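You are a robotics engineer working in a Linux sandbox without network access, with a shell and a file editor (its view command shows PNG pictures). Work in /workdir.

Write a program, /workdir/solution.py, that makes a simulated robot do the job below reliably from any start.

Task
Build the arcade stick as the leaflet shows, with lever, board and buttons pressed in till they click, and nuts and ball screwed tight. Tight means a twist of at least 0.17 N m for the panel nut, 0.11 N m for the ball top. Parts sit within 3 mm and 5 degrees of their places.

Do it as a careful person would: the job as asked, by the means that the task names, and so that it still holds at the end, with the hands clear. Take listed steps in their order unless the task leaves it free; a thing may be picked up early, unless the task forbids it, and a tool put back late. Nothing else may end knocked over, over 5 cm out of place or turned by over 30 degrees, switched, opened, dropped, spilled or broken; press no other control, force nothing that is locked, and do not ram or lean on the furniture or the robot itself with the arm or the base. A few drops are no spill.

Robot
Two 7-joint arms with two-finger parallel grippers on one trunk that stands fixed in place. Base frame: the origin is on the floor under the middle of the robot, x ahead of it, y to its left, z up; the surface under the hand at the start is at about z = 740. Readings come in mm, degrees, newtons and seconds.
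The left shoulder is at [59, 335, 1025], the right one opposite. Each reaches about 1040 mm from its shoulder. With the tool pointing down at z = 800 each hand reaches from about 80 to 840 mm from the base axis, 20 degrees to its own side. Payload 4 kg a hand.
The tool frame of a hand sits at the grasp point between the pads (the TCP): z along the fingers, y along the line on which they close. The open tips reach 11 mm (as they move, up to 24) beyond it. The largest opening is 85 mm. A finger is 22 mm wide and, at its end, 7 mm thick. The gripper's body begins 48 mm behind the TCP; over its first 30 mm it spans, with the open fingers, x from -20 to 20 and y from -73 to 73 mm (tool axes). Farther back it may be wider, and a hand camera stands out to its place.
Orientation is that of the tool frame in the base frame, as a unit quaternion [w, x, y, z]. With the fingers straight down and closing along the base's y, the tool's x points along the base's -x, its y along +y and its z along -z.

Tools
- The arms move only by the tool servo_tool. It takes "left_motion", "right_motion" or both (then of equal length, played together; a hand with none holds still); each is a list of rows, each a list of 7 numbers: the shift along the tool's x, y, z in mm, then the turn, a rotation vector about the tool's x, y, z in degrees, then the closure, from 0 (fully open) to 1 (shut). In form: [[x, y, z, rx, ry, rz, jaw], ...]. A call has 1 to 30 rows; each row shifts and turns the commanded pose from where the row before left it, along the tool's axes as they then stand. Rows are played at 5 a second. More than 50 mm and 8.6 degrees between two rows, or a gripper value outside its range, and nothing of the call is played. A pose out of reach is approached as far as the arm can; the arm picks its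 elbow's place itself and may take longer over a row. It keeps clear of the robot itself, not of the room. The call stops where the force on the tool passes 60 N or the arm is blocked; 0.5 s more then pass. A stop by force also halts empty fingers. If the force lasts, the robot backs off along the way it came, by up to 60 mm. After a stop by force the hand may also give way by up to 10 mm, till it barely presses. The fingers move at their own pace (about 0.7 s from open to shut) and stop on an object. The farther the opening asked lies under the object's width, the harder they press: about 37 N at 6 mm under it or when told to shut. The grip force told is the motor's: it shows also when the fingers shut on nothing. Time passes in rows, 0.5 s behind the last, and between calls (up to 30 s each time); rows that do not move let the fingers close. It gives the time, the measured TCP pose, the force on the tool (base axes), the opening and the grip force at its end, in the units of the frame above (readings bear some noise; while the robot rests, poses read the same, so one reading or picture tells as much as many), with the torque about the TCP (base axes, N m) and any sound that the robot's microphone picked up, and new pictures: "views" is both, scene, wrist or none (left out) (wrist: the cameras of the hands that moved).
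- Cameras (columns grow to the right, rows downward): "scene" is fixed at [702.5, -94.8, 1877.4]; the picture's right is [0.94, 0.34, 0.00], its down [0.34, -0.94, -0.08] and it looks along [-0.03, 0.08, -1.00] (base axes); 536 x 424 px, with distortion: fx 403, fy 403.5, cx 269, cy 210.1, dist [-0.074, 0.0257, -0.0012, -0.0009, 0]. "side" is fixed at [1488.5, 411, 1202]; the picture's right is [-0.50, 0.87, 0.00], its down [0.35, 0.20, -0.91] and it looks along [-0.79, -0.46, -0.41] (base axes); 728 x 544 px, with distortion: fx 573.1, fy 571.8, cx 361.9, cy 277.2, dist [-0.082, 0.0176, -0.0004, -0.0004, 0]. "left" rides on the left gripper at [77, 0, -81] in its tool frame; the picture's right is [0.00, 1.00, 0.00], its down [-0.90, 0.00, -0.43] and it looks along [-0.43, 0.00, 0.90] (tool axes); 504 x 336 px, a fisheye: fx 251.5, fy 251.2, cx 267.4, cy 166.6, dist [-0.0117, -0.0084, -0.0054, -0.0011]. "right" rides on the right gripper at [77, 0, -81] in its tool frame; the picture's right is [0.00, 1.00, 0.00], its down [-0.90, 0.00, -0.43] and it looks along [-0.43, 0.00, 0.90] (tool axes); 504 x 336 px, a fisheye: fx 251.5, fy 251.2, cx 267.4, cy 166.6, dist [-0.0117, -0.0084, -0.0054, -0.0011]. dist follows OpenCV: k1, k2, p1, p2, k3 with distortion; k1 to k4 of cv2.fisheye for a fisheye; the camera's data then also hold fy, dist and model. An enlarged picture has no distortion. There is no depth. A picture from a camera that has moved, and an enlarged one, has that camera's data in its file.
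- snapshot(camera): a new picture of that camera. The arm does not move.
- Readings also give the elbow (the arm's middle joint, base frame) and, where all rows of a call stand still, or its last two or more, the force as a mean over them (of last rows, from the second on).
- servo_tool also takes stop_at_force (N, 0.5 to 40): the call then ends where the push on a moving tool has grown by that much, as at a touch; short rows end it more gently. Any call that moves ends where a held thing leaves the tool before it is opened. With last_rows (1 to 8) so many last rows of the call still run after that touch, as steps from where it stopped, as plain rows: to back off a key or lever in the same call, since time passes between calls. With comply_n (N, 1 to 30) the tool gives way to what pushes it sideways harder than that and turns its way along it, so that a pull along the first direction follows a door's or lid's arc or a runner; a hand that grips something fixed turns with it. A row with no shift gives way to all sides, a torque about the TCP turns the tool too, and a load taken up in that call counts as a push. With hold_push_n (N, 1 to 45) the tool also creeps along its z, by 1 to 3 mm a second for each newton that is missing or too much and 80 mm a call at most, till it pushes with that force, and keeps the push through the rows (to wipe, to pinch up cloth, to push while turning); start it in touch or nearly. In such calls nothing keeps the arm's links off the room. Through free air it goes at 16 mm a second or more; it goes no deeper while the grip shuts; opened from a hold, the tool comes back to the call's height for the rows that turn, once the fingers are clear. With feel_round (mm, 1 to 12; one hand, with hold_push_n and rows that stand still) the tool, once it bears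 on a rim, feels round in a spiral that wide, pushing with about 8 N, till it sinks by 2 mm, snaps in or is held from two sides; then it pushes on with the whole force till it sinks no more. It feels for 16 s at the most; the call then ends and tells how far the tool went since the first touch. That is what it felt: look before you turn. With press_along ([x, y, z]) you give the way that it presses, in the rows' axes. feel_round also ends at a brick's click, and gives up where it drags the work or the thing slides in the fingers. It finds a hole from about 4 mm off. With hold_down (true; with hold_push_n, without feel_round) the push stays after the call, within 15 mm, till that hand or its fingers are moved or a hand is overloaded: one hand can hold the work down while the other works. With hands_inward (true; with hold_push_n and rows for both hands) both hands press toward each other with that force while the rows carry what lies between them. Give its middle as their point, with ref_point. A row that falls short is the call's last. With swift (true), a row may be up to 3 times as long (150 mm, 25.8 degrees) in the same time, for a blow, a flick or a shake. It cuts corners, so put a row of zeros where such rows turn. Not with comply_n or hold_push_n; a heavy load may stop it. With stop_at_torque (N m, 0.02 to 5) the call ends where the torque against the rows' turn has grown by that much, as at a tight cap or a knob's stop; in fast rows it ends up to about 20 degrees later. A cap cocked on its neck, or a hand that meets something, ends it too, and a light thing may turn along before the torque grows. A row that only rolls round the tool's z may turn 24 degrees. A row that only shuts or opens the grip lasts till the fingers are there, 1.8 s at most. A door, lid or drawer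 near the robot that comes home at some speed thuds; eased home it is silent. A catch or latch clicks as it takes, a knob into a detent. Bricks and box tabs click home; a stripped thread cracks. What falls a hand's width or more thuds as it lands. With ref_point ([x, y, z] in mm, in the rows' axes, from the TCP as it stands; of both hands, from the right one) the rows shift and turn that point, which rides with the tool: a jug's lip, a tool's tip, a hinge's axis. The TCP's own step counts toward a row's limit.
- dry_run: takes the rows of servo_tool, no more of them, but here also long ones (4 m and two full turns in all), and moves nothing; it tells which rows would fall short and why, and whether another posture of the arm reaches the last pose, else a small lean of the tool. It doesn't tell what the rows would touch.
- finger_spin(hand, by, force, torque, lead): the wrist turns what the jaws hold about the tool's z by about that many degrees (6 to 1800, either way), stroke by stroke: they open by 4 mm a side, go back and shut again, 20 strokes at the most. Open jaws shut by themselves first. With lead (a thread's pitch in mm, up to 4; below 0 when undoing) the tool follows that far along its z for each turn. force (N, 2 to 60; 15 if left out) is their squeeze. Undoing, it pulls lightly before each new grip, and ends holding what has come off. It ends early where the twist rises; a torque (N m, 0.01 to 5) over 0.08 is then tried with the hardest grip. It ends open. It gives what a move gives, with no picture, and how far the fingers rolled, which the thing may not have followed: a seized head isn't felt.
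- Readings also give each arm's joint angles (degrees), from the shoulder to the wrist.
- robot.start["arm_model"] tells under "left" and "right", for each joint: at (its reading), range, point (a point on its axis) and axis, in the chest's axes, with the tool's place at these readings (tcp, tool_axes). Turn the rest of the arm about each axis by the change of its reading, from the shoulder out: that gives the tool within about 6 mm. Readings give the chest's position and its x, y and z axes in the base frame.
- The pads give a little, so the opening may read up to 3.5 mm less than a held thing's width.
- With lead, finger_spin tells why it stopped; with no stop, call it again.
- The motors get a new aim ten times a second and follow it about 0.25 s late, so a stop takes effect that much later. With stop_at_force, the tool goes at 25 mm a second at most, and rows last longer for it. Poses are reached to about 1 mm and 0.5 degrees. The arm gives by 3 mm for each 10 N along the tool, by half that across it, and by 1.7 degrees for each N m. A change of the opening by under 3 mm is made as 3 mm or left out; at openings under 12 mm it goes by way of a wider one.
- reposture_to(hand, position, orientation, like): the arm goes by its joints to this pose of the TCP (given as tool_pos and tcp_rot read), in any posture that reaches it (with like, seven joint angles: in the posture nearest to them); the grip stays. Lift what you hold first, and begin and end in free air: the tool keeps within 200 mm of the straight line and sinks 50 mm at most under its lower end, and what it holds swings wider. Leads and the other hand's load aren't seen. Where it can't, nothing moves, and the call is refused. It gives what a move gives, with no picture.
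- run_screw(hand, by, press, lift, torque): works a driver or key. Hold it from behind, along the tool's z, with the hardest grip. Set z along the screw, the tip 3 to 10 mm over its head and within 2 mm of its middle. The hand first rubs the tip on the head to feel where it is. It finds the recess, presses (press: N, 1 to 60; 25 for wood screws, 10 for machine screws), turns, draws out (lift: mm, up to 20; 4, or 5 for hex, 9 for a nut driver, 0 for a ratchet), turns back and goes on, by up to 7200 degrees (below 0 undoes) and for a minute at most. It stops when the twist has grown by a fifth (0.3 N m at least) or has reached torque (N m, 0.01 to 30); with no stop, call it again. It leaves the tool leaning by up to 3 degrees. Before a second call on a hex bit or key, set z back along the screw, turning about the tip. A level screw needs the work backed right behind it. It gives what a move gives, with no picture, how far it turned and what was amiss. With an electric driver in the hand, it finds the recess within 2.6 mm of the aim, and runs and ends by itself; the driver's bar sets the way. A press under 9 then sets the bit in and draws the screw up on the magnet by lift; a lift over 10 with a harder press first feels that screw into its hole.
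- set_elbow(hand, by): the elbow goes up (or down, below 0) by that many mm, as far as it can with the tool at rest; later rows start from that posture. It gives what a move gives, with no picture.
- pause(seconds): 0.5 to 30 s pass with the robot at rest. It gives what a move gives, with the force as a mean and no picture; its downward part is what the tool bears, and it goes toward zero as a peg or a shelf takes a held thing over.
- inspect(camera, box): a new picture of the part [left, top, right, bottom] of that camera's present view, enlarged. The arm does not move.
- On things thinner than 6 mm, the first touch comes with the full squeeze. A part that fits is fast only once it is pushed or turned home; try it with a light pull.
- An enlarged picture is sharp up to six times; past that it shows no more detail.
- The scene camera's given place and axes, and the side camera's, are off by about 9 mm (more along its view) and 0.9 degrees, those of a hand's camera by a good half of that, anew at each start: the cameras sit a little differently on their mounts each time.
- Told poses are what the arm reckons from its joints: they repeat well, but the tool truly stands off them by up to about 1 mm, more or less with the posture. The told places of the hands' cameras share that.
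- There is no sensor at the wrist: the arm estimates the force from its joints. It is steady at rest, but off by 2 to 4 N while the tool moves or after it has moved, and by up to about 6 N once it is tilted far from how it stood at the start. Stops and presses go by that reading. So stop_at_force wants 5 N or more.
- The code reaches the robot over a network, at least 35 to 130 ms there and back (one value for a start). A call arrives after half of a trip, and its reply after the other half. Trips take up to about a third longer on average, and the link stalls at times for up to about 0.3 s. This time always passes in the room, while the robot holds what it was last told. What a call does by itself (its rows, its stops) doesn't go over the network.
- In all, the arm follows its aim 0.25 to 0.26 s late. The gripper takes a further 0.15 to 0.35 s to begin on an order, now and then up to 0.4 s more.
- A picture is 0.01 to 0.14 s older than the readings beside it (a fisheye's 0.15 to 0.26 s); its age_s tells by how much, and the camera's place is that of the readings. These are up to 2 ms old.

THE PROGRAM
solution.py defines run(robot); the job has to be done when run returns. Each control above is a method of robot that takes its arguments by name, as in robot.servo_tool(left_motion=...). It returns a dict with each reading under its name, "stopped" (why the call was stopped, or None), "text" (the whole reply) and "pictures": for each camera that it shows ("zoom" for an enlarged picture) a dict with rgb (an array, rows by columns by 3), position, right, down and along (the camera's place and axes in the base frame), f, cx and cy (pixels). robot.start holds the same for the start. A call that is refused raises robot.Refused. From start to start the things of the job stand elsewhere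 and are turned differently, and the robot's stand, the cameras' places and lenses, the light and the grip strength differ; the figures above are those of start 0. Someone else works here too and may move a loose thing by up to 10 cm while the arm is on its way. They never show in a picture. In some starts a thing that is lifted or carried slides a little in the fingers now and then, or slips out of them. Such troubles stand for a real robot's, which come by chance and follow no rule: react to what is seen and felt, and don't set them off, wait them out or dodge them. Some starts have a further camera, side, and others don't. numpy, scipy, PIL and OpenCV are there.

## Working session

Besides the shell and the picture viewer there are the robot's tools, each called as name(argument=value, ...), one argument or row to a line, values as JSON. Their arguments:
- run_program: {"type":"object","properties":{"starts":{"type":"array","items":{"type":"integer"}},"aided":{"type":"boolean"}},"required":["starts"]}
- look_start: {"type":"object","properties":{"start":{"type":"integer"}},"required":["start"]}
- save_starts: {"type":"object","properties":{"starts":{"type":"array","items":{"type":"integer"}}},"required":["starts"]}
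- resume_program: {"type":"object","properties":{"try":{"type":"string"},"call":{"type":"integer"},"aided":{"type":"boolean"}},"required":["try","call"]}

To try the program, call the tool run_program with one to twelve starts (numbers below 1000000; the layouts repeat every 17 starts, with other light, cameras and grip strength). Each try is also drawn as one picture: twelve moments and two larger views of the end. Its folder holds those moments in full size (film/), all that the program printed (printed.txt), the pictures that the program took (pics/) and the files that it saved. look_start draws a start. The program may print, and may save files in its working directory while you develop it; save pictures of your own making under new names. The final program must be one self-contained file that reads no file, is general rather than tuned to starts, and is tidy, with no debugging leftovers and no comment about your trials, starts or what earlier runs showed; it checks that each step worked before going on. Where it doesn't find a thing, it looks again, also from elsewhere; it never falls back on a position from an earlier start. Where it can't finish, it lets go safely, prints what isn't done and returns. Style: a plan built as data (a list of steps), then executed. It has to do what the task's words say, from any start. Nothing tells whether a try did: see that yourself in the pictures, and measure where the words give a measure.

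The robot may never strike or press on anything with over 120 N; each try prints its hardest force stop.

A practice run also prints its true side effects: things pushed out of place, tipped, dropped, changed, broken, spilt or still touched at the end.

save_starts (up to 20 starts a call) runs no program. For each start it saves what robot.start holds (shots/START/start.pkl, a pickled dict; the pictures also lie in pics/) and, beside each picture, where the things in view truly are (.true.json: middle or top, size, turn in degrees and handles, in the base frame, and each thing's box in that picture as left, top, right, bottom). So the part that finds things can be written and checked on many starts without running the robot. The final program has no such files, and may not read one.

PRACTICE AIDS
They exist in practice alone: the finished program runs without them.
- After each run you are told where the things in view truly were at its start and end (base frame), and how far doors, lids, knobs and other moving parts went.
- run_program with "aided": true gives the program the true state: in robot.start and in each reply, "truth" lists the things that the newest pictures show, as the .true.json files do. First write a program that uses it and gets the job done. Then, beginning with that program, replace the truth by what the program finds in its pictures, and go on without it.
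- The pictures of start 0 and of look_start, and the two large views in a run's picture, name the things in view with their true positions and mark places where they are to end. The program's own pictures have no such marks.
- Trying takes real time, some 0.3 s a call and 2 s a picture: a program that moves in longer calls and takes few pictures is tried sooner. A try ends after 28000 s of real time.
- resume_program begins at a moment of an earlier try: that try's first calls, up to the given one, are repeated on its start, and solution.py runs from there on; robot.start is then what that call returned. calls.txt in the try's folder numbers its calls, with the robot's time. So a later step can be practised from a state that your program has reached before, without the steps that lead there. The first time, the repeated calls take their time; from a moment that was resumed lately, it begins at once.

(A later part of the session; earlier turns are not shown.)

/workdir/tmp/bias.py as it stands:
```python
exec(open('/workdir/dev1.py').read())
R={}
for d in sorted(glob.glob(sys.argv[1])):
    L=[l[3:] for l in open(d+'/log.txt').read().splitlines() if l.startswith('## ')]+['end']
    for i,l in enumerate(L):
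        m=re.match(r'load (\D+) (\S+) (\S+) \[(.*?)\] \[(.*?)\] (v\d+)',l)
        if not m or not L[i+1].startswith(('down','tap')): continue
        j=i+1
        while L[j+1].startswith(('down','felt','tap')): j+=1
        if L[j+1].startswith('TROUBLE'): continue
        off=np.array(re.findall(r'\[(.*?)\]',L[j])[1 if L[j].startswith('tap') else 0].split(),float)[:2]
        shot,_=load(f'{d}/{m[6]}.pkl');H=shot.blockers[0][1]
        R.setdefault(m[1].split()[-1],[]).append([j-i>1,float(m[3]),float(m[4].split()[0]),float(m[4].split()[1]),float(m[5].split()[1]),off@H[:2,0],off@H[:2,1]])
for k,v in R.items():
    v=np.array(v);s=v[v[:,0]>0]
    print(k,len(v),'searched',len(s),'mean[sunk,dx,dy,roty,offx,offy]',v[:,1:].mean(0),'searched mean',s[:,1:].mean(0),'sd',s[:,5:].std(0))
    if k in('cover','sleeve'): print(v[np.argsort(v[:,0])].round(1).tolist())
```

```bash
cd /workdir && cat src/e_parts.py src/g_sight.py
```

```text
# ---------------------------------------------------------------- the kit, in mm; origins lie under the middle

TABLE = 740.0
FLOOR, RIM, DECK = 8.0, 50.0, 54.0
LEVER_AT, BOARD_AT = (-82, -24), (-70, 42)
STUDS = [(-115, 58), (115, 58)]
BUTTON_HOLES = {"red": [(-20, -57), (-20, -17)], "yellow": [(19, -44), (19, -4)],
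                "green": [(58, -44), (58, -4)], "blue": [(97, -51), (97, -11)]}
BIG_HOLES = [hole for column in BUTTON_HOLES.values() for hole in column]
SMALL_HOLES = [(19, 56), (58, 56)]
SHANK = 25.6
EASEL_LEAN = 29.7
PITCH = 1.0


class Grip(collections.namedtuple("Grip", "point closing width bite play", defaults=[14.0])):
    """The fingers close along closing (None: any way across the thing's axis), their tips bite past the point."""

    @property
    def opening(self):
        return self.width + self.play


class Kind:
    """A kind of thing.

    rests: how it can lie, as its frame over a point of the table. period: the turn after which it is the same.
    grips: the first one is for fitting it. pinches: rough grips, only for setting it elsewhere.
    """

    def __init__(self, solid, grips=(), pinches=(), period=0, lying=None, inverted=None, height=0.0, usual="upright"):
        self.solid, self.grips, self.pinches, self.period, self.usual = solid, list(grips), list(pinches), period, usual
        self.rests = {"upright": frame(p=Z * height)}
        for name, tilt in (("lying", lying), ("inverted", inverted)):
            if tilt:
                R = rot(Y * tilt)
                low = (solid.cloud @ R.T)[:, 2].min()
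                self.rests[name] = frame(R, -(R @ solid.middle) * (1, 1, 0) - low * Z)


def box(x, y, z0, z1, at=(0, 0)):
    return (at[0] - x, at[1] - y, z0), (at[0] + x, at[1] + y, z1)


def slants(point, u, v, bite):
    """Grips at a slant on the rectangle that u and v span round the point."""
    ways = [math.cos(a) * unit(u) + math.sin(a) * unit(v) for a in np.radians(range(15, 180, 15))]
    return [Grip(point, way, abs(way @ u) + abs(way @ v), bite) for way in ways]


def button(r, flange, plunger, usual):
    solid = Solid([(0, 0, r - 2, 0, 1.2), (0, 0, r, 1.3, SHANK), (0, 0, flange, SHANK, 28.3), (0, 0, plunger, 29.8, 32.6)])
    return Kind(solid, [Grip((0, 0, 27), None, 2 * flange, 4.6)], slants((0, 0, 17), 2 * flange * Y, 33 * Z, 8),
                lying=85, inverted=180, usual=usual)


BRACKETS = [box(*size, 15, 15, np.add(LEVER_AT, np.multiply(at, (i, j))))
            for i in (-1, 1) for j in (-1, 1) for size, at in (((6, 1.5), (20, 27.9)), ((1.5, 6), (27.9, 20)))]
CASE = Kind(Solid(
    [(x, y, r, FLOOR, top) for x, y in STUDS for r, top in ((6, RIM), (3, 66))]
    + [(BOARD_AT[0] + x, BOARD_AT[1], r, FLOOR, top) for x in (-24, 24) for r, top in ((5, 13.5), (2, 19))],
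    [box(130, 1.5, 0, RIM, (0, y)) for y in (-83.5, 83.5)] + [box(1.5, 85, 0, RIM, (x, 0)) for x in (-128.5, 128.5)]
    + [box(130, 85, 0, FLOOR)], patches=BRACKETS + [box(126.3, 81.6, FLOOR, FLOOR)]), period=360)
CASE_MARKS = Solid(CASE.solid.cylinders, patches=BRACKETS)
PANEL = Kind(Solid(
    boxes=[box(130, 85, 0, 4)],
    rings=[(x, y, r, 4) for holes, r in ((BIG_HOLES, 15), (SMALL_HOLES, 12), ([LEVER_AT], 8), (STUDS, 3.3))
           for x, y in holes]),
    [Grip((*np.mean(pair, 0), 4), Y, 10, 10, 21) for pair in BUTTON_HOLES.values()], period=360, height=12.0)
LEVER = Kind(
    Solid([(0, 0, 10, 32.5, 35), (0, 0, 3.9, 35, 79.5), (0, 0, 3, 79.5, 88)], [box(26, 26, 0, 30), box(26, 26, 30, 32.5)],
          patches=[box(13.2, 0, 8.7, 22.5, (0, s)) for s in (-26, 26)] + [box(0, 13.2, 8.7, 22.5, (s, 0)) for s in (-26, 26)]),
    [Grip((0, 0, 29), Y, 52, 6.5), Grip((0, 0, 18), Y, 52, 8)],
    slants((-4, 0, 16), 52 * Y, 32.5 * Z, 9) + [Grip((-17, 0, 16), Z, 32.5, 3), Grip((0, 0, 52), Y, 7.8, 7)],
    period=90, lying=90, usual="lying")
BOARD = Kind(
    Solid(boxes=[box(30, 17, 0, 1.6)] + [box(17, 4.5, 1.6, 13, (0, y)) for y in (-12.5, 12.5)],
          rings=[(x, 0, 2.4, 1.6) for x in (-24, 24)], patches=[box(5, 5, 3, 3)]),
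    [Grip((0, 0, 8), Y, 34, 4.5)], slants((0, 0, 8), 34 * Y, 34 * X, 4.5), period=180)
BUTTON, SMALL = button(14.85, 17, 12.7, "upright"), button(11.85, 14, 9.7, "lying")
NUT = Kind(Solid([(0, 0, 12.8, 0, 10)], rings=[(0, 0, 3.3, 10)]), [Grip((0, 0, 6), None, 25.6, 2.5)])
SLEEVE = Kind(Solid([(0, 0, 7, 0, 40.6)], rings=[(0, 0, 4.3, 40.6)]), [Grip((0, 0, 28), None, 14, 5)], lying=90)
COVER = Kind(Solid([(0, 0, 19, 0, 1.6), (0, 0, 9.6, 1.6, 11.4)], rings=[(0, 0, 7.2, 11.4)]), [Grip((0, 0, 7), None, 19.2, 3.5)])
BALL = Kind(Solid(sphere=17.5), [Grip((0, 0, 0), None, 35, 6)], height=15.0)
LEAFLET = Kind(Solid(boxes=[((-210, -3, 0), (210, 0, 305))]), period=360)
LEAFLET.rests["upright"] = frame(rot(X * EASEL_LEAN), Z)
EASEL_FOOT = Solid(boxes=[((-210, -180, 0), (210, -10, 12)), ((-180, -165, 0), (180, -95, 160))])


class Thing:
    def __init__(self, name, kind, colour=None, pose=None):
        self.name, self.kind, self.colour, self.pose = name, kind, colour, pose
        self.solid, self.seat = kind.solid, None
        self.last, self.measured, self.visited, self.vain, self.fumbled = None, None, [], [], []

    @property
    def middle(self):
        return apply(self.pose, self.kind.solid.middle)

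    @property
    def rest(self):
        up = self.pose[2, 2]
        return "upright" if up > 0.7 else "inverted" if up < -0.7 else "lying"

    def same_spot(self, A, B):
        return self.solid.radius < 70 and np.linalg.norm(apply(A, self.solid.middle) - apply(B, self.solid.middle)) < 12

    def nearest_twin(self, pose):
        """Of the poses that look the same as this one, that which is turned least from the thing's own."""
        twins = [pose @ flat(0, 0, 0, turn) for turn in range(0, 360, self.kind.period or 2)]
        return max(twins, key=lambda T: (T[:3, :3] * self.pose[:3, :3]).sum())

    def doubt(self):
        self.vain.append(self.middle)
        self.measured = None

    def likelihood(self, pose):
        """How much a sighting counts, given where the thing was last and where it was looked for in vain."""
        P = apply(pose, self.kind.solid.middle)
        moved = 0 if self.last is None else np.linalg.norm((P - self.last)[:2])
        return 0.85 ** (moved > 15) * 0.8 ** (moved > 150) * 0.7 ** sum(np.linalg.norm(P - Q) < 15 for Q in self.vain)

    def bodies(self, pose=None):
        """The solids that it stands in the way with."""
        pose = self.pose if pose is None else pose
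        foot = [(EASEL_FOOT, pose @ inverse(LEAFLET.rests["upright"]))] if self.kind is LEAFLET else []
        return [(self.solid, pose)] + foot


def kit():
    things = [Thing("leaflet", LEAFLET, "grey"), Thing("case", CASE, "grey"), Thing("panel", PANEL, "grey"),
              Thing("lever", LEVER, "white"), Thing("board", BOARD, "green"), Thing("sleeve", SLEEVE, "red"),
              Thing("dust cover", COVER, "black"), Thing("ball", BALL, "red")]
    for _ in range(2):
        things += [Thing("nut", NUT, "brass"), Thing("small button", SMALL, "white")]
        things += [Thing(colour + " button", BUTTON, colour) for colour in BUTTON_HOLES]
    return things


def clearance(bodies, centres, radii):
    """For each row of spheres, the least room between them and the bodies, counted up to 40 mm."""
    P, r = centres.reshape(-1, 3), np.broadcast_to(radii, centres.shape[:-1]).ravel()
    room = np.full(len(P), 40.0)
    for solid, T in bodies:
        corners = apply(T, solid.cloud)
        low, high = corners.min(0) - 40, corners.max(0) + 40
        near = np.flatnonzero(P[:, 2] - r < high[2])
        for axis in (0, 1):
            near = near[(P[near, axis] + r[near] > low[axis]) & (P[near, axis] - r[near] < high[axis])]
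        if len(near):
            room[near] = np.minimum(room[near], solid.distance(apply(inverse(T), P[near])) - r[near])
    return room.reshape(centres.shape[:-1]).min(-1)


# ---------------------------------------------------------------- finding things

SURE, CLEAR = 0.24, 0.4
PLAIN = (BUTTON, BALL, SMALL, NUT)
CAP = SHANK * Z


def colour_share(shot, thing, T):
    """How much of its silhouette has the thing's colour, and how little of what is just round it."""
    solid, tint = thing.kind.solid, tints(shot)[thing.colour]
    hull = cv2.convexHull(shot.project(apply(T, solid.cloud)).astype(np.float32))[:, 0]
    middle = shot.project(apply(T, solid.middle))
    inside = (middle + (hull - middle) * np.array([0.35, 0.55, 0.7, 0.85])[:, None, None]).reshape(-1, 2)
    around = hull + unit(hull - middle) * 5 * shot.scale(apply(T, solid.middle))
    share = min(1.0, shot.colours(inside, tint).mean() / (0.5 if thing.kind in PLAIN else 0.25))
    return float(share * (1 - shot.colours(around, tint).mean() * (thing.colour in BUTTON_HOLES)))


def resting(kind, rest, spot, step=None):
    """The poses of a kind that rests so with its middle over a spot."""
    period = 360 if rest == "lying" else kind.period
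    step = step or np.clip(600 / kind.solid.radius, 6, 20)
    lie = kind.rests[rest]
    lie = shifted(lie, -apply(lie, kind.solid.middle) * (1, 1, 0))
    return [flat(*spot, yaw) @ lie for yaw in np.linspace(0, period, max(1, math.ceil(period / step)), endpoint=False)]


def fit_resting(shot, solid, poses, reach, turns=True, tries=3):
    """The best of the poses, slid and turned on the surface that they rest on: (agreement, pose)."""
    best = 0.0, poses[0]
    for _, T in search(shot, solid, poses, reach)[:tries]:
        step = min(4.0, 200 / solid.radius)
        for near in (15.0, 4.0) if reach > 30 else (4.0,):
            options = [turned(T, Z * step * k, apply(T, solid.middle)) for k in (range(-2, 3) if turns else [0])]
            T = (search(shot, solid, options, near) or [(0, T)])[0][1]
        T = refine([shot], solid, T, [4, 4, 0, 0, 0, 4 * turns])
        best = max(best, (agreement(shot, solid, T), T), key=lambda pair: pair[0])
    return best


def mistaken(shot, thing, score, T):
    """Whether what was taken for a button or the ball has another colour, or looks more like the other of the two."""
    if thing.kind not in (BUTTON, BALL):
        return False
    if thing.colour == "red" and score < 0.8:
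        rival = BALL if thing.kind is BUTTON else BUTTON
        spot = (*apply(T, thing.solid.middle)[:2], TABLE)
        fits = [fit_resting(shot, rival.solid, poses, 12, len(poses) > 1) for rest in rival.rests for poses in [resting(rival, rest, spot)]]
        if max(other for other, _ in fits) > score + 0.1:
            return True
    return colour_share(shot, thing, T) < 0.3


def case_facing(shot, T):
    """The case's outline is the same after half a turn; its studs, pegs and brackets are not."""
    options = [T, T @ flat(0, 0, 0, 180)]
    return max(options, key=lambda T: sum(score for score, _ in search(shot, CASE_MARKS, [T], 4)))


def round_spots(view, inner, outer, count):
    """Pixels of a top view that edges run round at about these radii."""
    dx, dy = np.meshgrid(*[np.arange(-outer, outer + 1.0)] * 2)
    r2 = np.maximum(dx * dx + dy * dy, 1)
    ring = (r2 >= inner ** 2) * (r2 <= outer ** 2) / r2 ** 1.5
    field = edge_field(view, 1.0)[1:-1, 1:-1]
    heat = sum(cv2.filter2D(field[..., k], -1, np.float32(ring * lobes), borderType=cv2.BORDER_CONSTANT)
               for k, lobes in enumerate((dx * dx - dy * dy, 2 * dx * dy)))
    heat = cv2.GaussianBlur(heat, (0, 0), 2.0) * (view.hidden == 0)
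    spots = []
    while len(spots) < count:
        v, u = np.unravel_index(heat.argmax(), heat.shape)
        spots.append(np.array([u, v], float))
        cv2.circle(heat, (int(u), int(v)), outer + 4, -1, -1)
    return spots


def sightings(view, thing, spots, floor):
    """How well the thing fits at each of the spots that have its colour: (score, pose) pairs."""
    kind, out = thing.kind, []
    patch = np.dstack(np.meshgrid(*[np.linspace(-0.5, 0.5, 9) * kind.solid.radius] * 2))
    for uv in spots:
        if view.colours(uv + patch, tints(view)[thing.colour]).mean() > (0.15 if kind in PLAIN else 0.02):
            for rest, lie in kind.rests.items():
                height = apply(lie, kind.solid.middle)[2]
                poses = resting(kind, rest, view.on_plane(uv, floor + height) - height * Z)
                score, T = fit_resting(view, kind.solid, poses, 0.65 * kind.solid.radius, len(poses) > 1)
                out.append((score * colour_share(view, thing, T) * (1 if rest == kind.usual else 0.8), T))
    return out


def large_sighting(view, thing):
    kind = thing.kind
    if kind is LEAFLET:
        poses = [flat(x, y, TABLE, yaw) @ kind.rests["upright"]
                 for x in range(450, 900, 100) for y in range(-400, 100, 100) for yaw in range(-28, 22, 7)]
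        poses = [T for _, T in search(view, kind.solid, poses, 70)[:20]]
        return fit_resting(view, kind.solid, poses, 39)
    if thing.solid is not kind.solid:
        poses = [turned(thing.pose, Z * a, thing.middle) for a in range(-40, 41, 4)]
        return fit_resting(view, thing.solid, [T for _, T in search(view, thing.solid, poses, 150)[:5]], 39)
    poses = [T for _, T in search(view, kind.solid, resting(kind, "upright", (750, 50, TABLE)), 480)[:10]]
    score, T = fit_resting(view, kind.solid, poses, 39)
    return score, case_facing(view, T) if kind is CASE else T


def identify(view, things, possible, floor=TABLE):
    """Gives each thing the best possible place in a top view that no other has a better claim to: {thing: pose}."""
    found = {}

    def claim(thing, score, T):
        P = apply(T, thing.kind.solid.middle)
        if score > SURE and thing not in found and view.shows(view.project(P)) and (thing.kind is LEAFLET or possible(P)):
            found[thing] = T
            view.hide(silhouette(view, thing.solid, T, 3.0))

    for thing in [t for kind in (LEAFLET, PANEL, CASE) for t in things if t.kind is kind]:
        claim(thing, *large_sighting(view, thing))
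    claims = []
    for kinds, inner, outer, count in (((LEVER, BOARD), 14, 32, 30), ((*PLAIN, COVER, SLEEVE), 5, 19, 42)):
        group, seen = [t for t in things if t.kind in kinds], {}
        spots = round_spots(view, inner, outer, count) if group else []
        for thing in group:
            if thing.name not in seen:
                seen[thing.name] = sightings(view, thing, spots, floor)
        claims += [(thing, score, T) for thing in group for score, T in seen[thing.name]]
    for thing, score, T in sorted(claims, key=lambda c: -c[1] * c[0].likelihood(c[2]) * c[0].solid.radius ** 0.3):
        claim(thing, score, T)
    return found


def adjust_camera(observations, marks, looseness, spread):
    """Finds how a camera sits off its told pose, from (shot, mark's index, pixel, distance) observations of level marks.

    looseness: by how many mm the marks may be off; spread: the same for the camera, in mm and degrees.
    Gives the camera's correction, the marks, and by how much each observation misses.
    """
    if len(observations) < 3:
        raise Trouble("too few buttons show")

    def model(x):
        return frame(rot(x[3:6] * spread[3:]), x[:3] * spread[:3]), marks + looseness * x[6:].reshape(-1, 2) @ [X, Y]

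    def misses(x):
        fix, P = model(x)
        for shot, *_ in observations:
            shot.pose = shot.told @ fix
        return np.array([[*(shot.project(P[i]) - uv) / (0.6 if shot.fisheye else 0.5),
                          (np.linalg.norm(P[i] - shot.eye) / far - 1) / 0.01 if far else 0] for shot, i, uv, far in observations])

    x, weights = np.zeros(6 + 2 * len(marks)), np.ones((len(observations), 1))
    for width in (12, 6, 3, 2, 2):
        x = least_squares(lambda x: np.r_[x, (misses(x) * weights).ravel()], x, max_nfev=4).x
        miss = np.linalg.norm(misses(x), axis=1)
        weights = 1 / np.sqrt(1 + (miss[:, None] / width) ** 2)
    return *model(x), miss


def mark_sightings(shots, marks, places, reach):
    """Where the pictures show the caps of standing buttons that are expected at these places."""
    out = []
    for shot in shots:
        for i, (thing, P) in enumerate(zip(marks, places)):
            ray = unit(P - shot.eye)
            if shot.shows(shot.project(P), 20) and min(-ray[2], ray @ shot.pose[:3, 2]) > 0.7:
                starts = [fit_resting(shot, BUTTON.solid, [frame(p=P - CAP + ray * off)], reach, False, 1)[1] for off in (0, -7, 7)]
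                T = max((refine([shot], BUTTON.solid, T, [4, 4, 4, 0, 0, 0]) for T in starts), key=lambda T: agreement(shot, BUTTON.solid, T))
                if agreement(shot, BUTTON.solid, T) * colour_share(shot, thing, T) > 0.4:
                    seen = apply(T, CAP)
                    out.append((shot, i, shot.project(seen), None if shot.fisheye else np.linalg.norm(seen - shot.eye)))
    return out
```

run_program(
  starts=[120,127,128,129,132,133],
)

```text
start 120: the program ran to its end; ended at 2299 s after 1008 calls; force stops 0; side effects: none; picture: runs/062_start120/film.png
truly, at the start (base frame, mm): arcade stick case middle [670.0, 95.0, 773.0], turned 180.0 degrees; top panel middle [964.0, 155.0, 754.0], turned -163.0 degrees; shaft sleeve middle [228.0, 108.0, 760.0], turned -24.0 degrees; dust cover middle [567.0, 303.0, 746.0], turned -116.0 degrees; lever unit middle [965.0, -228.0, 766.0], turned -14.0 degrees; encoder board middle [754.0, -62.0, 746.0], turned 43.0 degrees; arcade button middle [444.0, 313.0, 757.0], turned 88.0 degrees; arcade button middle [443.0, -62.0, 757.0], turned 68.0 degrees; arcade button middle [385.0, 138.0, 757.0], turned 80.0 degrees; arcade button middle [466.0, 82.0, 757.0], turned -145.0 degrees; arcade button middle [376.0, 254.0, 757.0], turned 67.0 degrees; arcade button middle [613.0, -86.0, 757.0], turned 97.0 degrees; arcade button middle [239.0, -41.0, 757.0], turned 171.0 degrees; arcade button middle [307.0, 27.0, 757.0], turned 31.0 degrees; small button middle [371.0, -13.0, 753.0], turned -159.0 degrees; small button middle [574.0, -38.0, 753.0], turned -180.0 degrees
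truly, at the end (base frame, mm): arcade stick case middle [580.0, 159.0, 773.0], turned -178.0 degrees; top panel middle [581.0, 159.0, 792.0], turned -178.0 degrees; shaft sleeve middle [662.0, 186.0, 805.0], turned -52.0 degrees; dust cover middle [663.0, 186.0, 800.0], turned -145.0 degrees; lever unit middle [661.0, 186.0, 792.0], turned 2.0 degrees; encoder board middle [652.0, 120.0, 760.0], turned 2.0 degrees; arcade button middle [598.0, 216.0, 785.0], turned 93.0 degrees; arcade button middle [600.0, 177.0, 785.0], turned 70.0 degrees; arcade button middle [560.0, 202.0, 785.0], turned 115.0 degrees; arcade button middle [561.0, 162.0, 785.0], turned 13.0 degrees; arcade button middle [521.0, 200.0, 785.0], turned 65.0 degrees; arcade button middle [522.0, 161.0, 785.0], turned 132.0 degrees; arcade button middle [483.0, 166.0, 785.0], turned -71.0 degrees; arcade button middle [482.0, 206.0, 785.0], turned 63.0 degrees; small button middle [525.0, 101.0, 785.0], turned -149.0 degrees; small button middle [564.0, 102.0, 785.0], turned -160.0 degrees

start 127: the program ran to its end; ended at 2240 s after 974 calls; force stops 0; side effects: none; picture: runs/062_start127/film.png
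truly, at the start (base frame, mm): arcade stick case middle [727.0, 159.0, 773.0], turned 91.0 degrees; top panel middle [978.0, 135.0, 754.0], turned -171.0 degrees; shaft sleeve middle [358.0, 134.0, 760.0], turned 73.0 degrees; dust cover middle [279.0, -16.0, 746.0], turned -85.0 degrees; lever unit middle [952.0, -101.0, 766.0], turned 109.0 degrees; encoder board middle [774.0, -42.0, 746.0], turned 169.0 degrees; arcade button middle [512.0, 94.0, 757.0], turned -175.0 degrees; arcade button middle [338.0, -50.0, 757.0], turned 122.0 degrees; arcade button middle [472.0, -7.0, 757.0], turned -178.0 degrees; arcade button middle [249.0, 45.0, 757.0], turned 177.0 degrees; arcade button middle [403.0, 182.0, 757.0], turned 95.0 degrees; arcade button middle [503.0, 217.0, 757.0], turned 119.0 degrees; arcade button middle [358.0, 46.0, 757.0], turned 82.0 degrees; arcade button middle [339.0, -125.0, 757.0], turned -25.0 degrees; small button middle [283.0, 226.0, 753.0], turned -169.0 degrees; small button middle [689.0, -26.0, 753.0], turned 0.0 degrees
truly, at the end (base frame, mm): arcade stick case middle [632.0, 262.0, 773.0], turned 99.0 degrees; top panel middle [632.0, 262.0, 792.0], turned 99.0 degrees; shaft sleeve middle [669.0, 185.0, 805.0], turned 52.0 degrees; dust cover middle [669.0, 186.0, 800.0], turned -76.0 degrees; lever unit middle [669.0, 185.0, 792.0], turned -81.0 degrees; encoder board middle [601.0, 187.0, 760.0], turned -81.0 degrees; arcade button middle [691.0, 251.0, 785.0], turned -164.0 degrees; arcade button middle [652.0, 245.0, 785.0], turned -165.0 degrees; arcade button middle [673.0, 287.0, 785.0], turned -79.0 degrees; arcade button middle [633.0, 281.0, 785.0], turned -176.0 degrees; arcade button middle [627.0, 320.0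, 785.0], turned 70.0 degrees; arcade button middle [667.0, 326.0, 785.0], turned 159.0 degrees; arcade button middle [668.0, 365.0, 785.0], turned 122.0 degrees; arcade button middle [628.0, 359.0, 785.0], turned -17.0 degrees; small button middle [568.0, 311.0, 785.0], turned -143.0 degrees; small button middle [574.0, 272.0, 785.0], turned -168.0 degrees
fit the lever: the fingers missed the lever
fit the lever: the fingers missed the lever

start 128: the program ran to its end; ended at 2537 s after 1174 calls; force stops 0; side effects: none; picture: runs/062_start128/film.png
truly, at the start (base frame, mm): arcade stick case middle [638.0, 102.0, 773.0], turned 179.0 degrees; top panel middle [961.0, 135.0, 754.0], turned 163.0 degrees; shaft sleeve middle [710.0, 249.0, 760.0], turned 72.0 degrees; dust cover middle [311.0, 53.0, 746.0], turned -44.0 degrees; lever unit middle [1002.0, -206.0, 766.0], turned -41.0 degrees; encoder board middle [894.0, -123.0, 746.0], turned 158.0 degrees; arcade button middle [462.0, 183.0, 757.0], turned 160.0 degrees; arcade button middle [346.0, 324.0, 757.0], turned -61.0 degrees; arcade button middle [236.0, -17.0, 757.0], turned 177.0 degrees; arcade button middle [406.0, -58.0, 757.0], turned -7.0 degrees; arcade button middle [292.0, 177.0, 757.0], turned 14.0 degrees; arcade button middle [766.0, -29.0, 757.0], turned 175.0 degrees; arcade button middle [302.0, -15.0, 757.0], turned -151.0 degrees; arcade button middle [363.0, -210.0, 757.0], turned -37.0 degrees; small button middle [663.0, -43.0, 753.0], turned -35.0 degrees; small button middle [368.0, 226.0, 753.0], turned -167.0 degrees
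truly, at the end (base frame, mm): arcade stick case middle [578.0, 156.0, 773.0], turned 160.0 degrees; top panel middle [578.0, 156.0, 792.0], turned 160.0 degrees; shaft sleeve middle [663.0, 150.0, 805.0], turned 81.0 degrees; dust cover middle [664.0, 150.0, 800.0], turned 25.0 degrees; lever unit middle [663.0, 150.0, 792.0], turned -110.0 degrees; encoder board middle [629.0, 92.0, 760.0], turned 160.0 degrees; arcade button middle [603.0, 165.0, 785.0], turned -128.0 degrees; arcade button middle [617.0, 202.0, 785.0], turned -21.0 degrees; arcade button middle [562.0, 166.0, 785.0], turned -145.0 degrees; arcade button middle [576.0, 204.0, 785.0], turned 98.0 degrees; arcade button middle [539.0, 217.0, 785.0], turned -67.0 degrees; arcade button middle [525.0, 180.0, 785.0], turned -178.0 degrees; arcade button middle [505.0, 237.0, 785.0], turned -112.0 degrees; arcade button middle [491.0, 200.0, 785.0], turned 33.0 degrees; small button middle [541.0, 110.0, 785.0], turned 96.0 degrees; small button middle [505.0, 123.0, 785.0], turned -155.0 degrees
fit the lever: the lever is not where it was

start 129: the program ran to its end; ended at 2267 s after 995 calls; force stops 0; side effects: none; picture: runs/062_start129/film.png
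truly, at the start (base frame, mm): arcade stick case middle [679.0, 5.0, 773.0], turned -176.0 degrees; top panel middle [973.0, 8.0, 754.0], turned -173.0 degrees; shaft sleeve middle [477.0, 27.0, 760.0], turned 1.0 degrees; dust cover middle [358.0, -320.0, 746.0], turned 152.0 degrees; lever unit middle [863.0, -154.0, 766.0], turned 27.0 degrees; encoder board middle [1013.0, -212.0, 746.0], turned 164.0 degrees; arcade button middle [329.0, 163.0, 757.0], turned -174.0 degrees; arcade button middle [391.0, -240.0, 757.0], turned 111.0 degrees; arcade button middle [323.0, -76.0, 757.0], turned 134.0 degrees; arcade button middle [461.0, 157.0, 757.0], turned -96.0 degrees; arcade button middle [265.0, 34.0, 757.0], turned -37.0 degrees; arcade button middle [250.0, -48.0, 757.0], turned 151.0 degrees; arcade button middle [329.0, -149.0, 757.0], turned 179.0 degrees; arcade button middle [560.0, -156.0, 757.0], turned -53.0 degrees; small button middle [770.0, -153.0, 753.0], turned 104.0 degrees; small button middle [396.0, 57.0, 753.0], turned -28.0 degrees
truly, at the end (base frame, mm): arcade stick case middle [536.0, -6.0, 773.0], turned -169.0 degrees; top panel middle [536.0, -6.0, 792.0], turned -169.0 degrees; shaft sleeve middle [612.0, 34.0, 804.0], turned -19.0 degrees; dust cover middle [611.0, 34.0, 800.0], turned 170.0 degrees; lever unit middle [612.0, 34.0, 792.0], turned 11.0 degrees; encoder board middle [613.0, -33.0, 760.0], turned 11.0 degrees; arcade button middle [545.0, 54.0, 785.0], turned 167.0 degrees; arcade button middle [553.0, 15.0, 785.0], turned -179.0 degrees; arcade button middle [517.0, -5.0, 785.0], turned 146.0 degrees; arcade button middle [509.0, 34.0, 785.0], turned -86.0 degrees; arcade button middle [471.0, 27.0,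 785.0], turned -114.0 degrees; arcade button middle [479.0, -13.0, 785.0], turned 136.0 degrees; arcade button middle [439.0, -13.0, 785.0], turned 159.0 degrees; arcade button middle [431.0, 26.0, 785.0], turned -73.0 degrees; small button middle [490.0, -72.0, 785.0], turned 29.0 degrees; small button middle [528.0, -64.0, 785.0], turned -147.0 degrees

start 132: the program ran to its end; ended at 2172 s after 931 calls; force stops 0; side effects: none; picture: runs/062_start132/film.png
truly, at the start (base frame, mm): arcade stick case middle [681.0, 6.0, 773.0], turned 176.0 degrees; top panel middle [989.0, 51.0, 754.0], turned -173.0 degrees; shaft sleeve middle [487.0, -156.0, 760.0], turned -82.0 degrees; dust cover middle [368.0, 241.0, 746.0], turned 71.0 degrees; lever unit middle [967.0, -178.0, 766.0], turned 62.0 degrees; encoder board middle [818.0, -142.0, 746.0], turned 2.0 degrees; arcade button middle [575.0, -132.0, 757.0], turned -6.0 degrees; arcade button middle [373.0, 66.0, 757.0], turned -77.0 degrees; arcade button middle [423.0, -86.0, 757.0], turned -159.0 degrees; arcade button middle [489.0, -12.0, 757.0], turned -121.0 degrees; arcade button middle [437.0, 53.0, 757.0], turned 98.0 degrees; arcade button middle [403.0, -8.0, 757.0], turned 69.0 degrees; arcade button middle [572.0, 155.0, 757.0], turned -51.0 degrees; arcade button middle [262.0, -79.0, 757.0], turned -81.0 degrees; small button middle [731.0, -144.0, 753.0], turned -46.0 degrees; small button middle [316.0, -145.0, 753.0], turned -102.0 degrees
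truly, at the end (base frame, mm): arcade stick case middle [606.0, 142.0, 773.0], turned -140.0 degrees; top panel middle [606.0, 142.0, 792.0], turned -140.0 degrees; shaft sleeve middle [654.0, 213.0, 804.0], turned -8.0 degrees; dust cover middle [655.0, 213.0, 800.0], turned 137.0 degrees; lever unit middle [654.0, 213.0, 792.0], turned -50.0 degrees; encoder board middle [687.0, 155.0, 760.0], turned -140.0 degrees; arcade button middle [610.0, 168.0, 785.0], turned -60.0 degrees; arcade button middle [584.0, 198.0, 785.0], turned -34.0 degrees; arcade button middle [589.0, 133.0, 785.0], turned -120.0 degrees; arcade button middle [563.0, 163.0, 785.0], turned -137.0 degrees; arcade button middle [533.0, 138.0, 785.0], turned 105.0 degrees; arcade button middle [559.0, 107.0, 785.0], turned 113.0 degrees; arcade button middle [499.0, 118.0, 785.0], turned 19.0 degrees; arcade button middle [524.0, 88.0, 785.0], turned -8.0 degrees; small button middle [627.0, 87.0, 785.0], turned -114.0 degrees; small button middle [597.0, 61.0, 785.0], turned 69.0 degrees

start 133: the program ran to its end; ended at 2358 s after 1058 calls; force stops 0; side effects: none; picture: runs/062_start133/film.png
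truly, at the start (base frame, mm): arcade stick case middle [670.0, 58.0, 773.0], turned 177.0 degrees; top panel middle [981.0, 22.0, 754.0], turned -166.0 degrees; shaft sleeve middle [300.0, 0.0, 760.0], turned 1.0 degrees; dust cover middle [313.0, 159.0, 746.0], turned -126.0 degrees; lever unit middle [1060.0, -278.0, 766.0], turned 134.0 degrees; encoder board middle [985.0, -148.0, 746.0], turned -60.0 degrees; arcade button middle [305.0, 82.0, 757.0], turned -59.0 degrees; arcade button middle [380.0, 120.0, 757.0], turned -136.0 degrees; arcade button middle [457.0, -11.0, 757.0], turned -60.0 degrees; arcade button middle [483.0, 107.0, 757.0], turned -121.0 degrees; arcade button middle [253.0, -37.0, 757.0], turned 66.0 degrees; arcade button middle [664.0, 271.0, 757.0], turned 112.0 degrees; arcade button middle [411.0, 203.0, 757.0], turned -95.0 degrees; arcade button middle [572.0, 273.0, 757.0], turned -61.0 degrees; small button middle [682.0, -87.0, 753.0], turned -73.0 degrees; small button middle [788.0, -106.0, 753.0], turned -165.0 degrees
truly, at the end (base frame, mm): arcade stick case middle [555.0, 44.0, 773.0], turned -123.0 degrees; top panel middle [555.0, 43.0, 792.0], turned -123.0 degrees; shaft sleeve middle [580.0, 126.0, 805.0], turned 58.0 degrees; dust cover middle [580.0, 126.0, 800.0], turned -67.0 degrees; lever unit middle [580.0, 126.0, 792.0], turned 57.0 degrees; encoder board middle [628.0, 80.0, 760.0], turned -123.0 degrees; arcade button middle [551.0, 69.0, 785.0], turned -3.0 degrees; arcade button middle [518.0, 91.0, 785.0], turned -112.0 degrees; arcade button middle [507.0, 51.0, 785.0], turned -92.0 degrees; arcade button middle [541.0, 29.0, 785.0], turned 145.0 degrees; arcade button middle [520.0, -3.0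, 785.0], turned 69.0 degrees; arcade button middle [486.0, 18.0, 785.0], turned 109.0 degrees; arcade button middle [459.0, -11.0, 785.0], turned -67.0 degrees; arcade button middle [493.0, -32.0, 785.0], turned -96.0 degrees; small button middle [570.0, -36.0, 785.0], turned 85.0 degrees; small button middle [591.0, -3.0, 785.0], turned 88.0 degrees
```

```bash
cd /workdir && python3 audit.py 062; for s in 120 127 128 129 132 133; do grep -h '## laid\|## built' runs/062_start$s/log.txt | cut -c4-70 | tr '\n' ';'; echo; done; python3 tmp/bias.py 'runs/06[12]*' 2>/dev/null | cut -c1-220
```

```text
== 062_start120 snaps 12 pops 0 other 
   felt
   low; load:small 0.55 v075
   nut 920,720,515T,900,900,373T taps . ball 8,8,8,8,2T
== 062_start127 snaps 12 pops 0 other 
   TROUBLE fit the lever the fingers missed the lever 
   TROUBLE fit the lever the fingers missed the lever 
   felt red3.4 green2.7 sleev38.4
   low; seat:0.57 0.57 v014; shift:small 1.61 rot9 v075
   nut 910,900,361T,880,900,412T taps .,.,.,.,.,. ball 8,8,8,0T
== 062_start128 snaps 13 pops 1 other 
   TROUBLE fit the lever the lever is not where it was 
   felt nut5.9 nut5.8 sleev39.2 dust28.0
   low; lost:lever 0.34 v007
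   nut 860,910,413T,950,900,336T taps .,.,.,.,.,.,.,.,.,.,.,.,.,.,.,.,.,.,.,.,.,.,.,.,.,.,.,.,.,.,.,.,.,.,.,.,.,.,.,.,.,.,.,.,.,.,.,.,.,.,.,.,.,.,.,.,.,.,.,.,.,.,.,. ball 8,8,8,8,2T
== 062_start129 snaps 15 pops 3 other 
   felt sleev39.6 sleev25.2 sleev19.9 dust27.7
   low; load:board 0.07 v015; shift:board 3.07 rot17 v015; shift:panel -0.82 rot7 v023; locate:small 0.51 v071; shift:small 1.84 rot8 v074
   nut 860,900,412T,940,900,335T taps .,.,.,.,.,.,.,.,.,.,.,.,.,.,. ball 8,8,8,0T
== 062_start132 snaps 13 pops 1 other 
   felt panel1.8 nut5.5 nut5.4 yello3.6 sleev38.2 dust27.7
   low; shift:lever 3.53 rot7 v006; load:board 0.09 v014; shift:small 1.55 rot8 v072
   nut 930,890,336T,880,900,373T taps .,.,.,.,.,.,. ball 8,8,8,0T
== 062_start133 snaps 12 pops 0 other 
   felt nut5.6 sleev39.0
   low; shift:lever 2.59 rot15 v010; load:board 0.26 v016; shift:board 2.85 rot8 v016; shift:panel -0.43 rot7 v024; shift:ball -2.94 rot0 v096
   nut 910,900,336T,860,900,413T taps .,.,.,.,.,.,.,. ball 8,8,8,8,11T
laid 0.92 4.95 v024;built sleeve 0.85 [-0.61 -0.21 -0.99] [] v086;built dust cover 0.82 [0.66 0.27 0.79] [] v091;built ball 0.89 [-0.88 0.07 2.64] [] v096;built ball 0.93 [-0.76 -0.29 -0.65] [] v097;
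laid 0.90 6.56 v025;built sleeve 0.89 [-0.06 -0.55 -1.32] [] v084;built dust cover 0.79 [0.56 0.74 1.94] [] v089;built ball 0.95 [-0.89 -0.2  3.89] [] v094;built ball 0.93 [-0.06 -0.32 -0.45] [] v095;
laid 0.94 4.68 v023;built sleeve 0.95 [-0.38 0.98 1.04] ['pop'] v087;built dust cover 0.90 [-0.2  0.04 0.83] [] v094;built ball 0.90 [-1.05 -0.03 4.64] [] v099;built ball 0.94 [-0.85 0.28 -0.68] [] v100;
laid 0.93 5.50 v024;built sleeve 0.88 [-0.34 0.12 1.12] ['pop', 'snap', 'pop', 'snap', ;built dust cover 0.83 [-0.93 0.2  0.68] [] v088;built ball 0.94 [-0.19 0.04 4.11] [] v093;built ball 0.95 [ 0.01 0.08 -0.63] [] v094;
laid 0.92 6.33 v023;built sleeve 0.96 [-0.14 0.64 -1.51] ['pop', 'snap'] v081;built dust cover 0.88 [ 1.38 -0.43 0.2 ] [] v086;built ball 0.93 [0.03 0.36 4.08] [] v091;built ball 0.94 [ 0.08 -0.28 -0.06] [] v092;
laid 0.94 5.85 v025;built sleeve 0.94 [ 0.62 0.89 -0.45] [] v087;built dust cover 0.90 [0.44 0.37 0.65] [] v092;built ball 0.96 [ 0.57 -0.01 4.09] [] v097;built ball 0.97 [-0.34 0.14 0.5 ] [] v098;
lever 9 searched 0 mean[sunk,dx,dy,roty,offx,offy] [ 0.11 -0.05 -0.27 -0.21 -0.18  0.06] searched mean [nan nan nan nan nan nan] sd [nan nan]
board 9 searched 1 mean[sunk,dx,dy,roty,offx,offy] [-0.6  -0.05 -0.15 -0.68 -0.41  0.24] searched mean [-0.92 -0.11 -0.14 -0.23 -1.79  1.47] sd [0. 0.]
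panel 9 searched 1 mean[sunk,dx,dy,roty,offx,offy] [-1.09  1.33 -0.72 -1.79 -0.07 -0.48] searched mean [-0.92  3.16  0.2  -0.36 -0.19 -0.76] sd [0. 0.]
nut 18 searched 7 mean[sunk,dx,dy,roty,offx,offy] [-0.82 -0.45 -0.02  1.   -1.35 -0.04] searched mean [-0.74 -0.43 -0.01  0.97 -2.59  0.12] sd [0.6  0.57]
button 90 searched 3 mean[sunk,dx,dy,roty,offx,offy] [ 0.14  0.   -0.11  0.06 -0.19 -0.04] searched mean [-0.18 -0.18 -0.31 -0.26 -1.78 -1.27] sd [1.34 2.8 ]
sleeve 9 searched 7 mean[sunk,dx,dy,roty,offx,offy] [ 0.22  0.06 -0.15  0.39 -0.38 -0.15] searched mean [ 0.23  0.06 -0.18  0.53 -0.39 -0.17] sd [0.45 0.38]
[[0.0, 0.1, -0.1, -0.1, -0.4, -0.5, -0.2], [0.0, 0.3, 0.2, -0.0, 0.3, -0.2, 0.0], [1.0, 0.4, 0.2, -0.3, -0.2, -0.3, 0.3], [1.0, 0.3, 0.3, -0.1, 0.4, -0.7, 0.1], [1.0, 0.2, 0.1, -0.2, -0.2, -0.2, -0.3], [1.0, 0.3, 0.1, -0
cover 9 searched 5 mean[sunk,dx,dy,roty,offx,offy] [ 0.55  0.09 -0.04 -0.86  0.36 -0.18] searched mean [ 0.57  0.05 -0.06 -0.85  0.37 -0.39] sd [0.72 0.31]
[[0.0, 0.6, 0.3, -0.2, -0.9, 0.8, -0.1], [0.0, 1.0, 0.2, 0.2, -0.6, 0.7, 0.8], [0.0, 0.2, -0.1, 0.0, -0.8, 0.7, 0.3], [0.0, 0.2, 0.2, -0.0, -1.1, -0.8, -0.6], [1.0, 0.6, 0.1, -0.2, -0.6, 0.6, -0.3], [1.0, 0.2, -0.3, -0.0
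ball 9 searched 1 mean[sunk,dx,dy,roty,offx,offy] [-0.14 -0.3  -0.07  0.   -0.19  0.01] searched mean [-0.01 -0.96 -0.32  0.   -1.23  0.57] sd [0. 0.]
```

```bash
cd /workdir && grep -n '^## ' runs/062_start127/log.txt | sed -n 1,45p | cut -c1-210; echo; grep -n '^## ' runs/062_start128/log.txt | awk '/took sleeve/{f=1} /took ball/{f=0} f' | cut -c1-130
```

```text
17:## survey [] 
49:## calibrated left [3 3 2 1 1 3 0 9] 7 0.76 [ -3.51 -3.9 -11.75] [ 0.59 -0.04 0.06]
84:## calibrated right [3 3 2 1 1 1 0 9] 7 1.08 [-3.53 1.08 -2.55] [-0.81 0.34 0.34]
85:## survey [] 
86:## checkpoint s1 81
87:## case ('left', array([-100., 120.]), np.float64(14.999999999999998)) ['ball']
88:## stage ball left 35 [ 0. 0. -1.] [ 0. 0. -1.] [415.01 -75.01 755. ]
97:## locate ball 0.93 [-1.15 -0.9  0. ] 0.00 v001
102:## took ball 34.90 35
107:## load ball 0.86 -0.15 [ 0.18 -0.14 -0.2 ] [ 0.  0.11 -0. ] v002
117:## locate case 0.76 [-4.1 -2.06 -0.14] 0.13 v003
122:## pinched case 4.10 [-2.2 -0.3 0.9]
130:## locate case 0.78 [ 1.3 -11.32 -0.33] 6.84 v004
131:## checkpoint s2 117
132:## stage lever right 32.50 [ 0.72 0.25 -0.64] [ 0.66 -0.38 -0.64] [602.  53.11 766. ]
141:## locate lever 0.85 [-5.95 -0.93 0. ] 0.83 v005
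146:## took lever 36.00 32.50
149:## TROUBLE fit the lever the fingers missed the lever 
164:## survey []  case>139@[638, 266, 773]u ball>341@[415, -75, 755]u
165:## stage lever right 32.50 [ 0.72 0.26 -0.64] [ 0.66 -0.38 -0.64] [602.  53.11 766. ]
172:## locate lever 0.84 [-0.49 2.55 0. ] 0.34 v006
177:## took lever 36.00 32.50
180:## TROUBLE fit the lever the fingers missed the lever 
195:## survey [] 
196:## stage lever right 54.15 [ 0.75 -0.14 -0.64] [-0.38 0.66 -0.64] [378.  291.89 766. ]
203:## locate lever 0.85 [-0.34 2.08 0. ] 0.38 v007
208:## took lever 52.40 54.15
215:## load lever 0.86 -1.01 [-0.45 -0.51 0.34] [-0.2  0.3  0.14] v008
222:## stage lever left 52 [-0.23 -0.41 -0.88] [ 0.76 0.44 -0.47] [625. 45. 740.]
230:## locate lever 0.75 [-10.54 11.36  0. ] 16.16 v009
231:## stage lever left 52 [-0.34 -0.33 -0.88] [ 0.76 0.44 -0.47] [625. 45. 740.]
236:## locate lever 0.81 [ 0.39 -0.35 0. ] 0.49 v010
241:## took lever 51.90 52
248:## load lever 0.79 -0.88 [-0.29 -0.42 0.68] [ 0.27 -1.39 0.57] v011
261:## locate lever 0.76 [ 0.22 -1.07 0. ] 0.20 v012
266:## took lever 51.90 52
272:## locate case 0.63 [-3.5 -3.07 -1.03] 0.25 v013
275:## seat 0.57 [ 0.42 -0.05 1.03] [635.36 262.68] 97.27 v014
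278:## load lever 0.80 -0.33 [ 0.14 -0.31 -0. ] [0.23 0.23 0.27] v015
282:## down 3.50 [-0.04 -0.27]
289:## touch [0.36 0.4 0.6 ]
293:## pressed [-6.8 2.3 21.7] [-0.94 -0.2 -0.8 ] ['snap']
296:## checkpoint s3 253
297:## stage board right 46.44 [ 0.38 0.13 -0.91] [ 0.  0.41 -0.91] [580. 15. 740.]
306:## locate board 0.91 [-3.99 -1.15 0. ] 0.33 v016

999:## took sleeve 13.60 14
1005:## locate case 0.83 [ 0.72 -0.61 1.9 ] 0.03 v084
1008:## seat 0.81 [-0.33 0.62 -1.9 ] [578.58 156.12] 159.71 v085
1011:## load sleeve 0.71 0.29 [ 0.07 -0.06 0. ] [ 0.03 -0.79 0. ] v086
1015:## down 42.71 [-0.  -0.62]
1017:## tap [0. 0. 0.] [ 0.2 -0.1 3. ] [-1.5 0.2 4.4]
1020:## tap [0.17 0.47 0. ] [0.1 1. 2.6] [-2.4 0.8 4. ]
1023:## tap [-0.17 0.47 0. ] [-0.1 0.1 2.7] [-3.7 -0.4 4.3]
1026:## tap [-0.25 -0.43 0. ] [-0.3 -0.4 2.9] [-4.5 -0.8 3.2]
1029:## tap [0.75 0.  0. ] [0.4 0.2 3. ] [-4.8 -0.4 2.6]
1032:## tap [-0.37 0.65 0. ] [-0.6 0.4 2.3] [-2.8 -0.4 1.4]
1035:## tap [ 0.26 -0.7  0. ] [ 0.2 -0.3 2.9] [-4.9 0.7 1.2]
1038:## tap [1. 0. 0.] [ 0.3 -0.2 2.7] [-5.1 0.4 2.5]
1041:## tap [1. 0. 0.] [ 0.4 -0.2 2.9] [-5.5 0.9 2.9]
1044:## tap [1. 0. 0.] [ 0.4 -0.1 2.6] [-6.5 1.3 3.6]
1047:## tap [1. 0. 0.] [0.7 0.1 2.6] [-6.6 1.8 2.8]
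1050:## tap [0.64 0.77 0. ] [0.7 0.3 2.7] [-5.6 0.8 3. ]
1053:## tap [-1. 0. 0.] [ 0.1 -0.4 2.6] [-4.3 0.8 1.7]
1056:## tap [-1. 0. 0.] [ 0.1 -0.2 2.5] [-3.1 0.2 2.9]
1059:## tap [-1. 0. 0.] [-0.9 -0.6 2.6] [-2.9 -0.5 2.8]
1062:## tap [-1. 0. 0.] [-1.1 -0.5 2.4] [-4. -0.3 1.9]
1065:## tap [-0.17 -0.98 0. ] [-0.2 -0.4 2.4] [-3.7 1.5 3.4]
1068:## tap [-0.17 -0.98 0. ] [-0.3 -0.7 2.5] [-3.8 3.2 2.3]
1071:## tap [ 0.17 -0.98 0. ] [ 0.2 -0.6 2.6] [-2.4 4.7 2.9]
1074:## tap [ 0.77 -0.64 0. ] [ 0.3 -0.6 2.3] [-5.4 4.2 1.9]
1077:## tap [ 0.87 -0.5  0. ] [ 1. -1.9 2.8] [-4.2 2.2 2. ]
1080:## tap [ 0.87 -0.5  0. ] [ 1.3 -1.3 3.8] [-4.2 -0.2 4.7]
1083:## tap [ 0.87 -0.5  0. ] [ 1.1 -1.1 3.7] [-4.3 -0.7 4.4]
1086:## tap [ 0.87 -0.5  0. ] [ 1.2 -0.8 3.4] [-4.4 -0.8 6. ]
1089:## tap [1.25 0.  0. ] [ 1. -0.6 3.6] [-3.8 -1.1 5.6]
1092:## tap [1.25 0.  0. ] [1.4 0.1 3.6] [-3.8 -1.4 4.8]
1095:## tap [0.96 0.8 0. ] [0.4 0.2 2.6] [-2.9 -1.4 2.4]
1098:## tap [0.96 0.8 0. ] [1.1 0.9 3.5] [-3.1 -2.2 3.8]
1101:## tap [-0.43 1.17 0. ] [-0.8 1.1 -0.5] [-1.2 -1.3 -1. ]
1102:## felt 39.21 [-0.8  0.48]
1104:## down 1.31 [-0.3 -0.02]
1110:## built sleeve 0.95 [-0.38 0.98 1.04] ['pop'] v087
1111:## checkpoint s18 883
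1117:## locate case 0.82 [ 0.44 -0.76 2.01] 0.04 v088
1120:## seat 0.83 [-0.53 0.71 -2.01] [578.49 156.07] 159.67 v089
1124:## touch [ 0.28 -0.29 -0.03]
1130:## pressed [-7.7 1.7 35.9] [-0.22 -0.09 -1.33] ['snap']
1138:## locate dust cover 0.73 [-0.62 -0.41 0. ] 0.00 v090
1143:## took dust cover 20.00 19.20
1150:## locate case 0.85 [ 0.3 -0.65 1.38] 0.03 v091
1153:## seat 0.87 [-0.24 0.46 -1.38] [578.55 155.88] 159.71 v092
1156:## load dust cover 0.81 0.15 [-0.3 -0.02 0. ] [-0.08 -0.86 -0. ] v093
1160:## down 31.10 [ 0.65 -1.04]
1162:## tap [0. 0. 0.] [-0.4 0.2 3. ] [-2.8 -0.2 3.9]
1165:## tap [0.25 0.  0. ] [0.1 0.1 3.1] [-1.7 1.  5.2]
1168:## tap [-0.32 -0.38 0. ] [-0.5 0.  3.3] [-1.3 0.2 4.3]
1171:## tap [-0.17 -0.47 0. ] [-0.2 -0.7 3. ] [-2.4 0.3 4.7]
1174:## tap [0.75 0.  0. ] [0.8 0.1 2.9] [-2.5 1.3 4.9]
1177:## tap [0.48 0.57 0. ] [0.4 0. 2.9] [-2.7 -0.1 3.7]
1180:## tap [0.48 0.57 0. ] [0.1 1.3 3.1] [-3.1 0.9 5.4]
1183:## tap [0.48 0.57 0. ] [ 0.5 -0.2 2.8] [-2.8 0.3 5. ]
1186:## tap [0.48 0.57 0. ] [0.8 0.7 2.9] [-2.6 0.1 4.3]
1189:## tap [0.13 0.74 0. ] [0.1 0.9 2.9] [-4.3 -0.1 4.2]
1192:## tap [-0.5  0.87 0. ] [-0.9 -0.1 2.6] [-3.5 -0.3 3.6]
1195:## tap [-0.5  0.87 0. ] [-0.6 1.1 2.8] [-2. -1.3 3.5]
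1198:## tap [-0.87 0.5  0. ] [-1.5 0.1 2.6] [-1.9 -1.7 3.5]
1201:## tap [-0.87 0.5  0. ] [-1.1 -0.1 2.6] [-2.7 -1.2 3.4]
1204:## tap [-0.87 0.5  0. ] [-0.4 0.7 2.8] [-3.5 -0.2 2.7]
1207:## tap [-0.77 -0.64 0. ] [-0.5 -0.7 2.9] [-3. -0.3 3.5]
1210:## tap [ 0.34 -0.94 0. ] [ 0.4 -0.8 2.8] [-3.3 1.3 5.7]
1213:## tap [-1.08 0.62 0. ] [-1.2 0.4 2.7] [-2.5 0.1 4.4]
1216:## tap [-0.  -1.25 0. ] [-0.4 -1.7 2.6] [-3.6 0.6 5.8]
1219:## tap [-0.  -1.25 0. ] [ 0. -1.6 2.9] [-2.7 1.1 6.3]
1222:## tap [ 0.96 -0.8  0. ] [ 1.1 -0.7 2.7] [-3.6 0.9 5.7]
1225:## tap [1.5 0. 0. ] [ 1.5 -0.5 2.8] [-2.5 1.6 5.4]
1228:## tap [1.48 0.26 0. ] [1.3 0.2 2.7] [-1.2 0.4 4.7]
1231:## tap [0.75 1.3 0. ] [0.5 1.3 2.8] [-1.6 0.1 3.6]
1234:## tap [-1.15 0.96 0. ] [-1.1 0.5 2.4] [-2. -0.3 2.6]
1237:## tap [-1.3 -0.75 0. ] [-0.9 -0.8 2.5] [-1.7 0.8 3.6]
1240:## tap [ 0.75 -1.3  0. ] [ 0.5 -1.1 2.8] [-0.6 1.  5.9]
1243:## tap [1.52 0.87 0. ] [1.8 0.7 2.7] [-1. -0.1 4.1]
1246:## tap [1.34 1.12 0. ] [1.1 0.7 2.7] [-2.9 0.  4.6]
1249:## tap [1.12 1.34 0. ] [1.5 0.9 2.7] [-3.2 0.6 4.1]
1252:## tap [1.12 1.34 0. ] [0.8 0.8 2.5] [-4.  1.5 4.1]
1255:## tap [1.12 1.34 0. ] [1.3 1.7 2.7] [-4.8 -0.7 5.2]
1258:## tap [-0.3  1.72 0. ] [-0.7 1.3 2.7] [-2.4 -0.6 4.6]
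1261:## tap [-0.3  1.72 0. ] [-1.  1.6 -0.1] [-0.5 -0.2 -0.9]
1262:## felt 28.00 [-0.35 0.56]
1264:## down -0.30 [0.25 0.26]
1270:## built dust cover 0.90 [-0.2  0.04 0.83] [] v094
1271:## checkpoint s19 995
1276:## locate ball 0.98 [0.24 0.25 0. ] 0.00 v095
```

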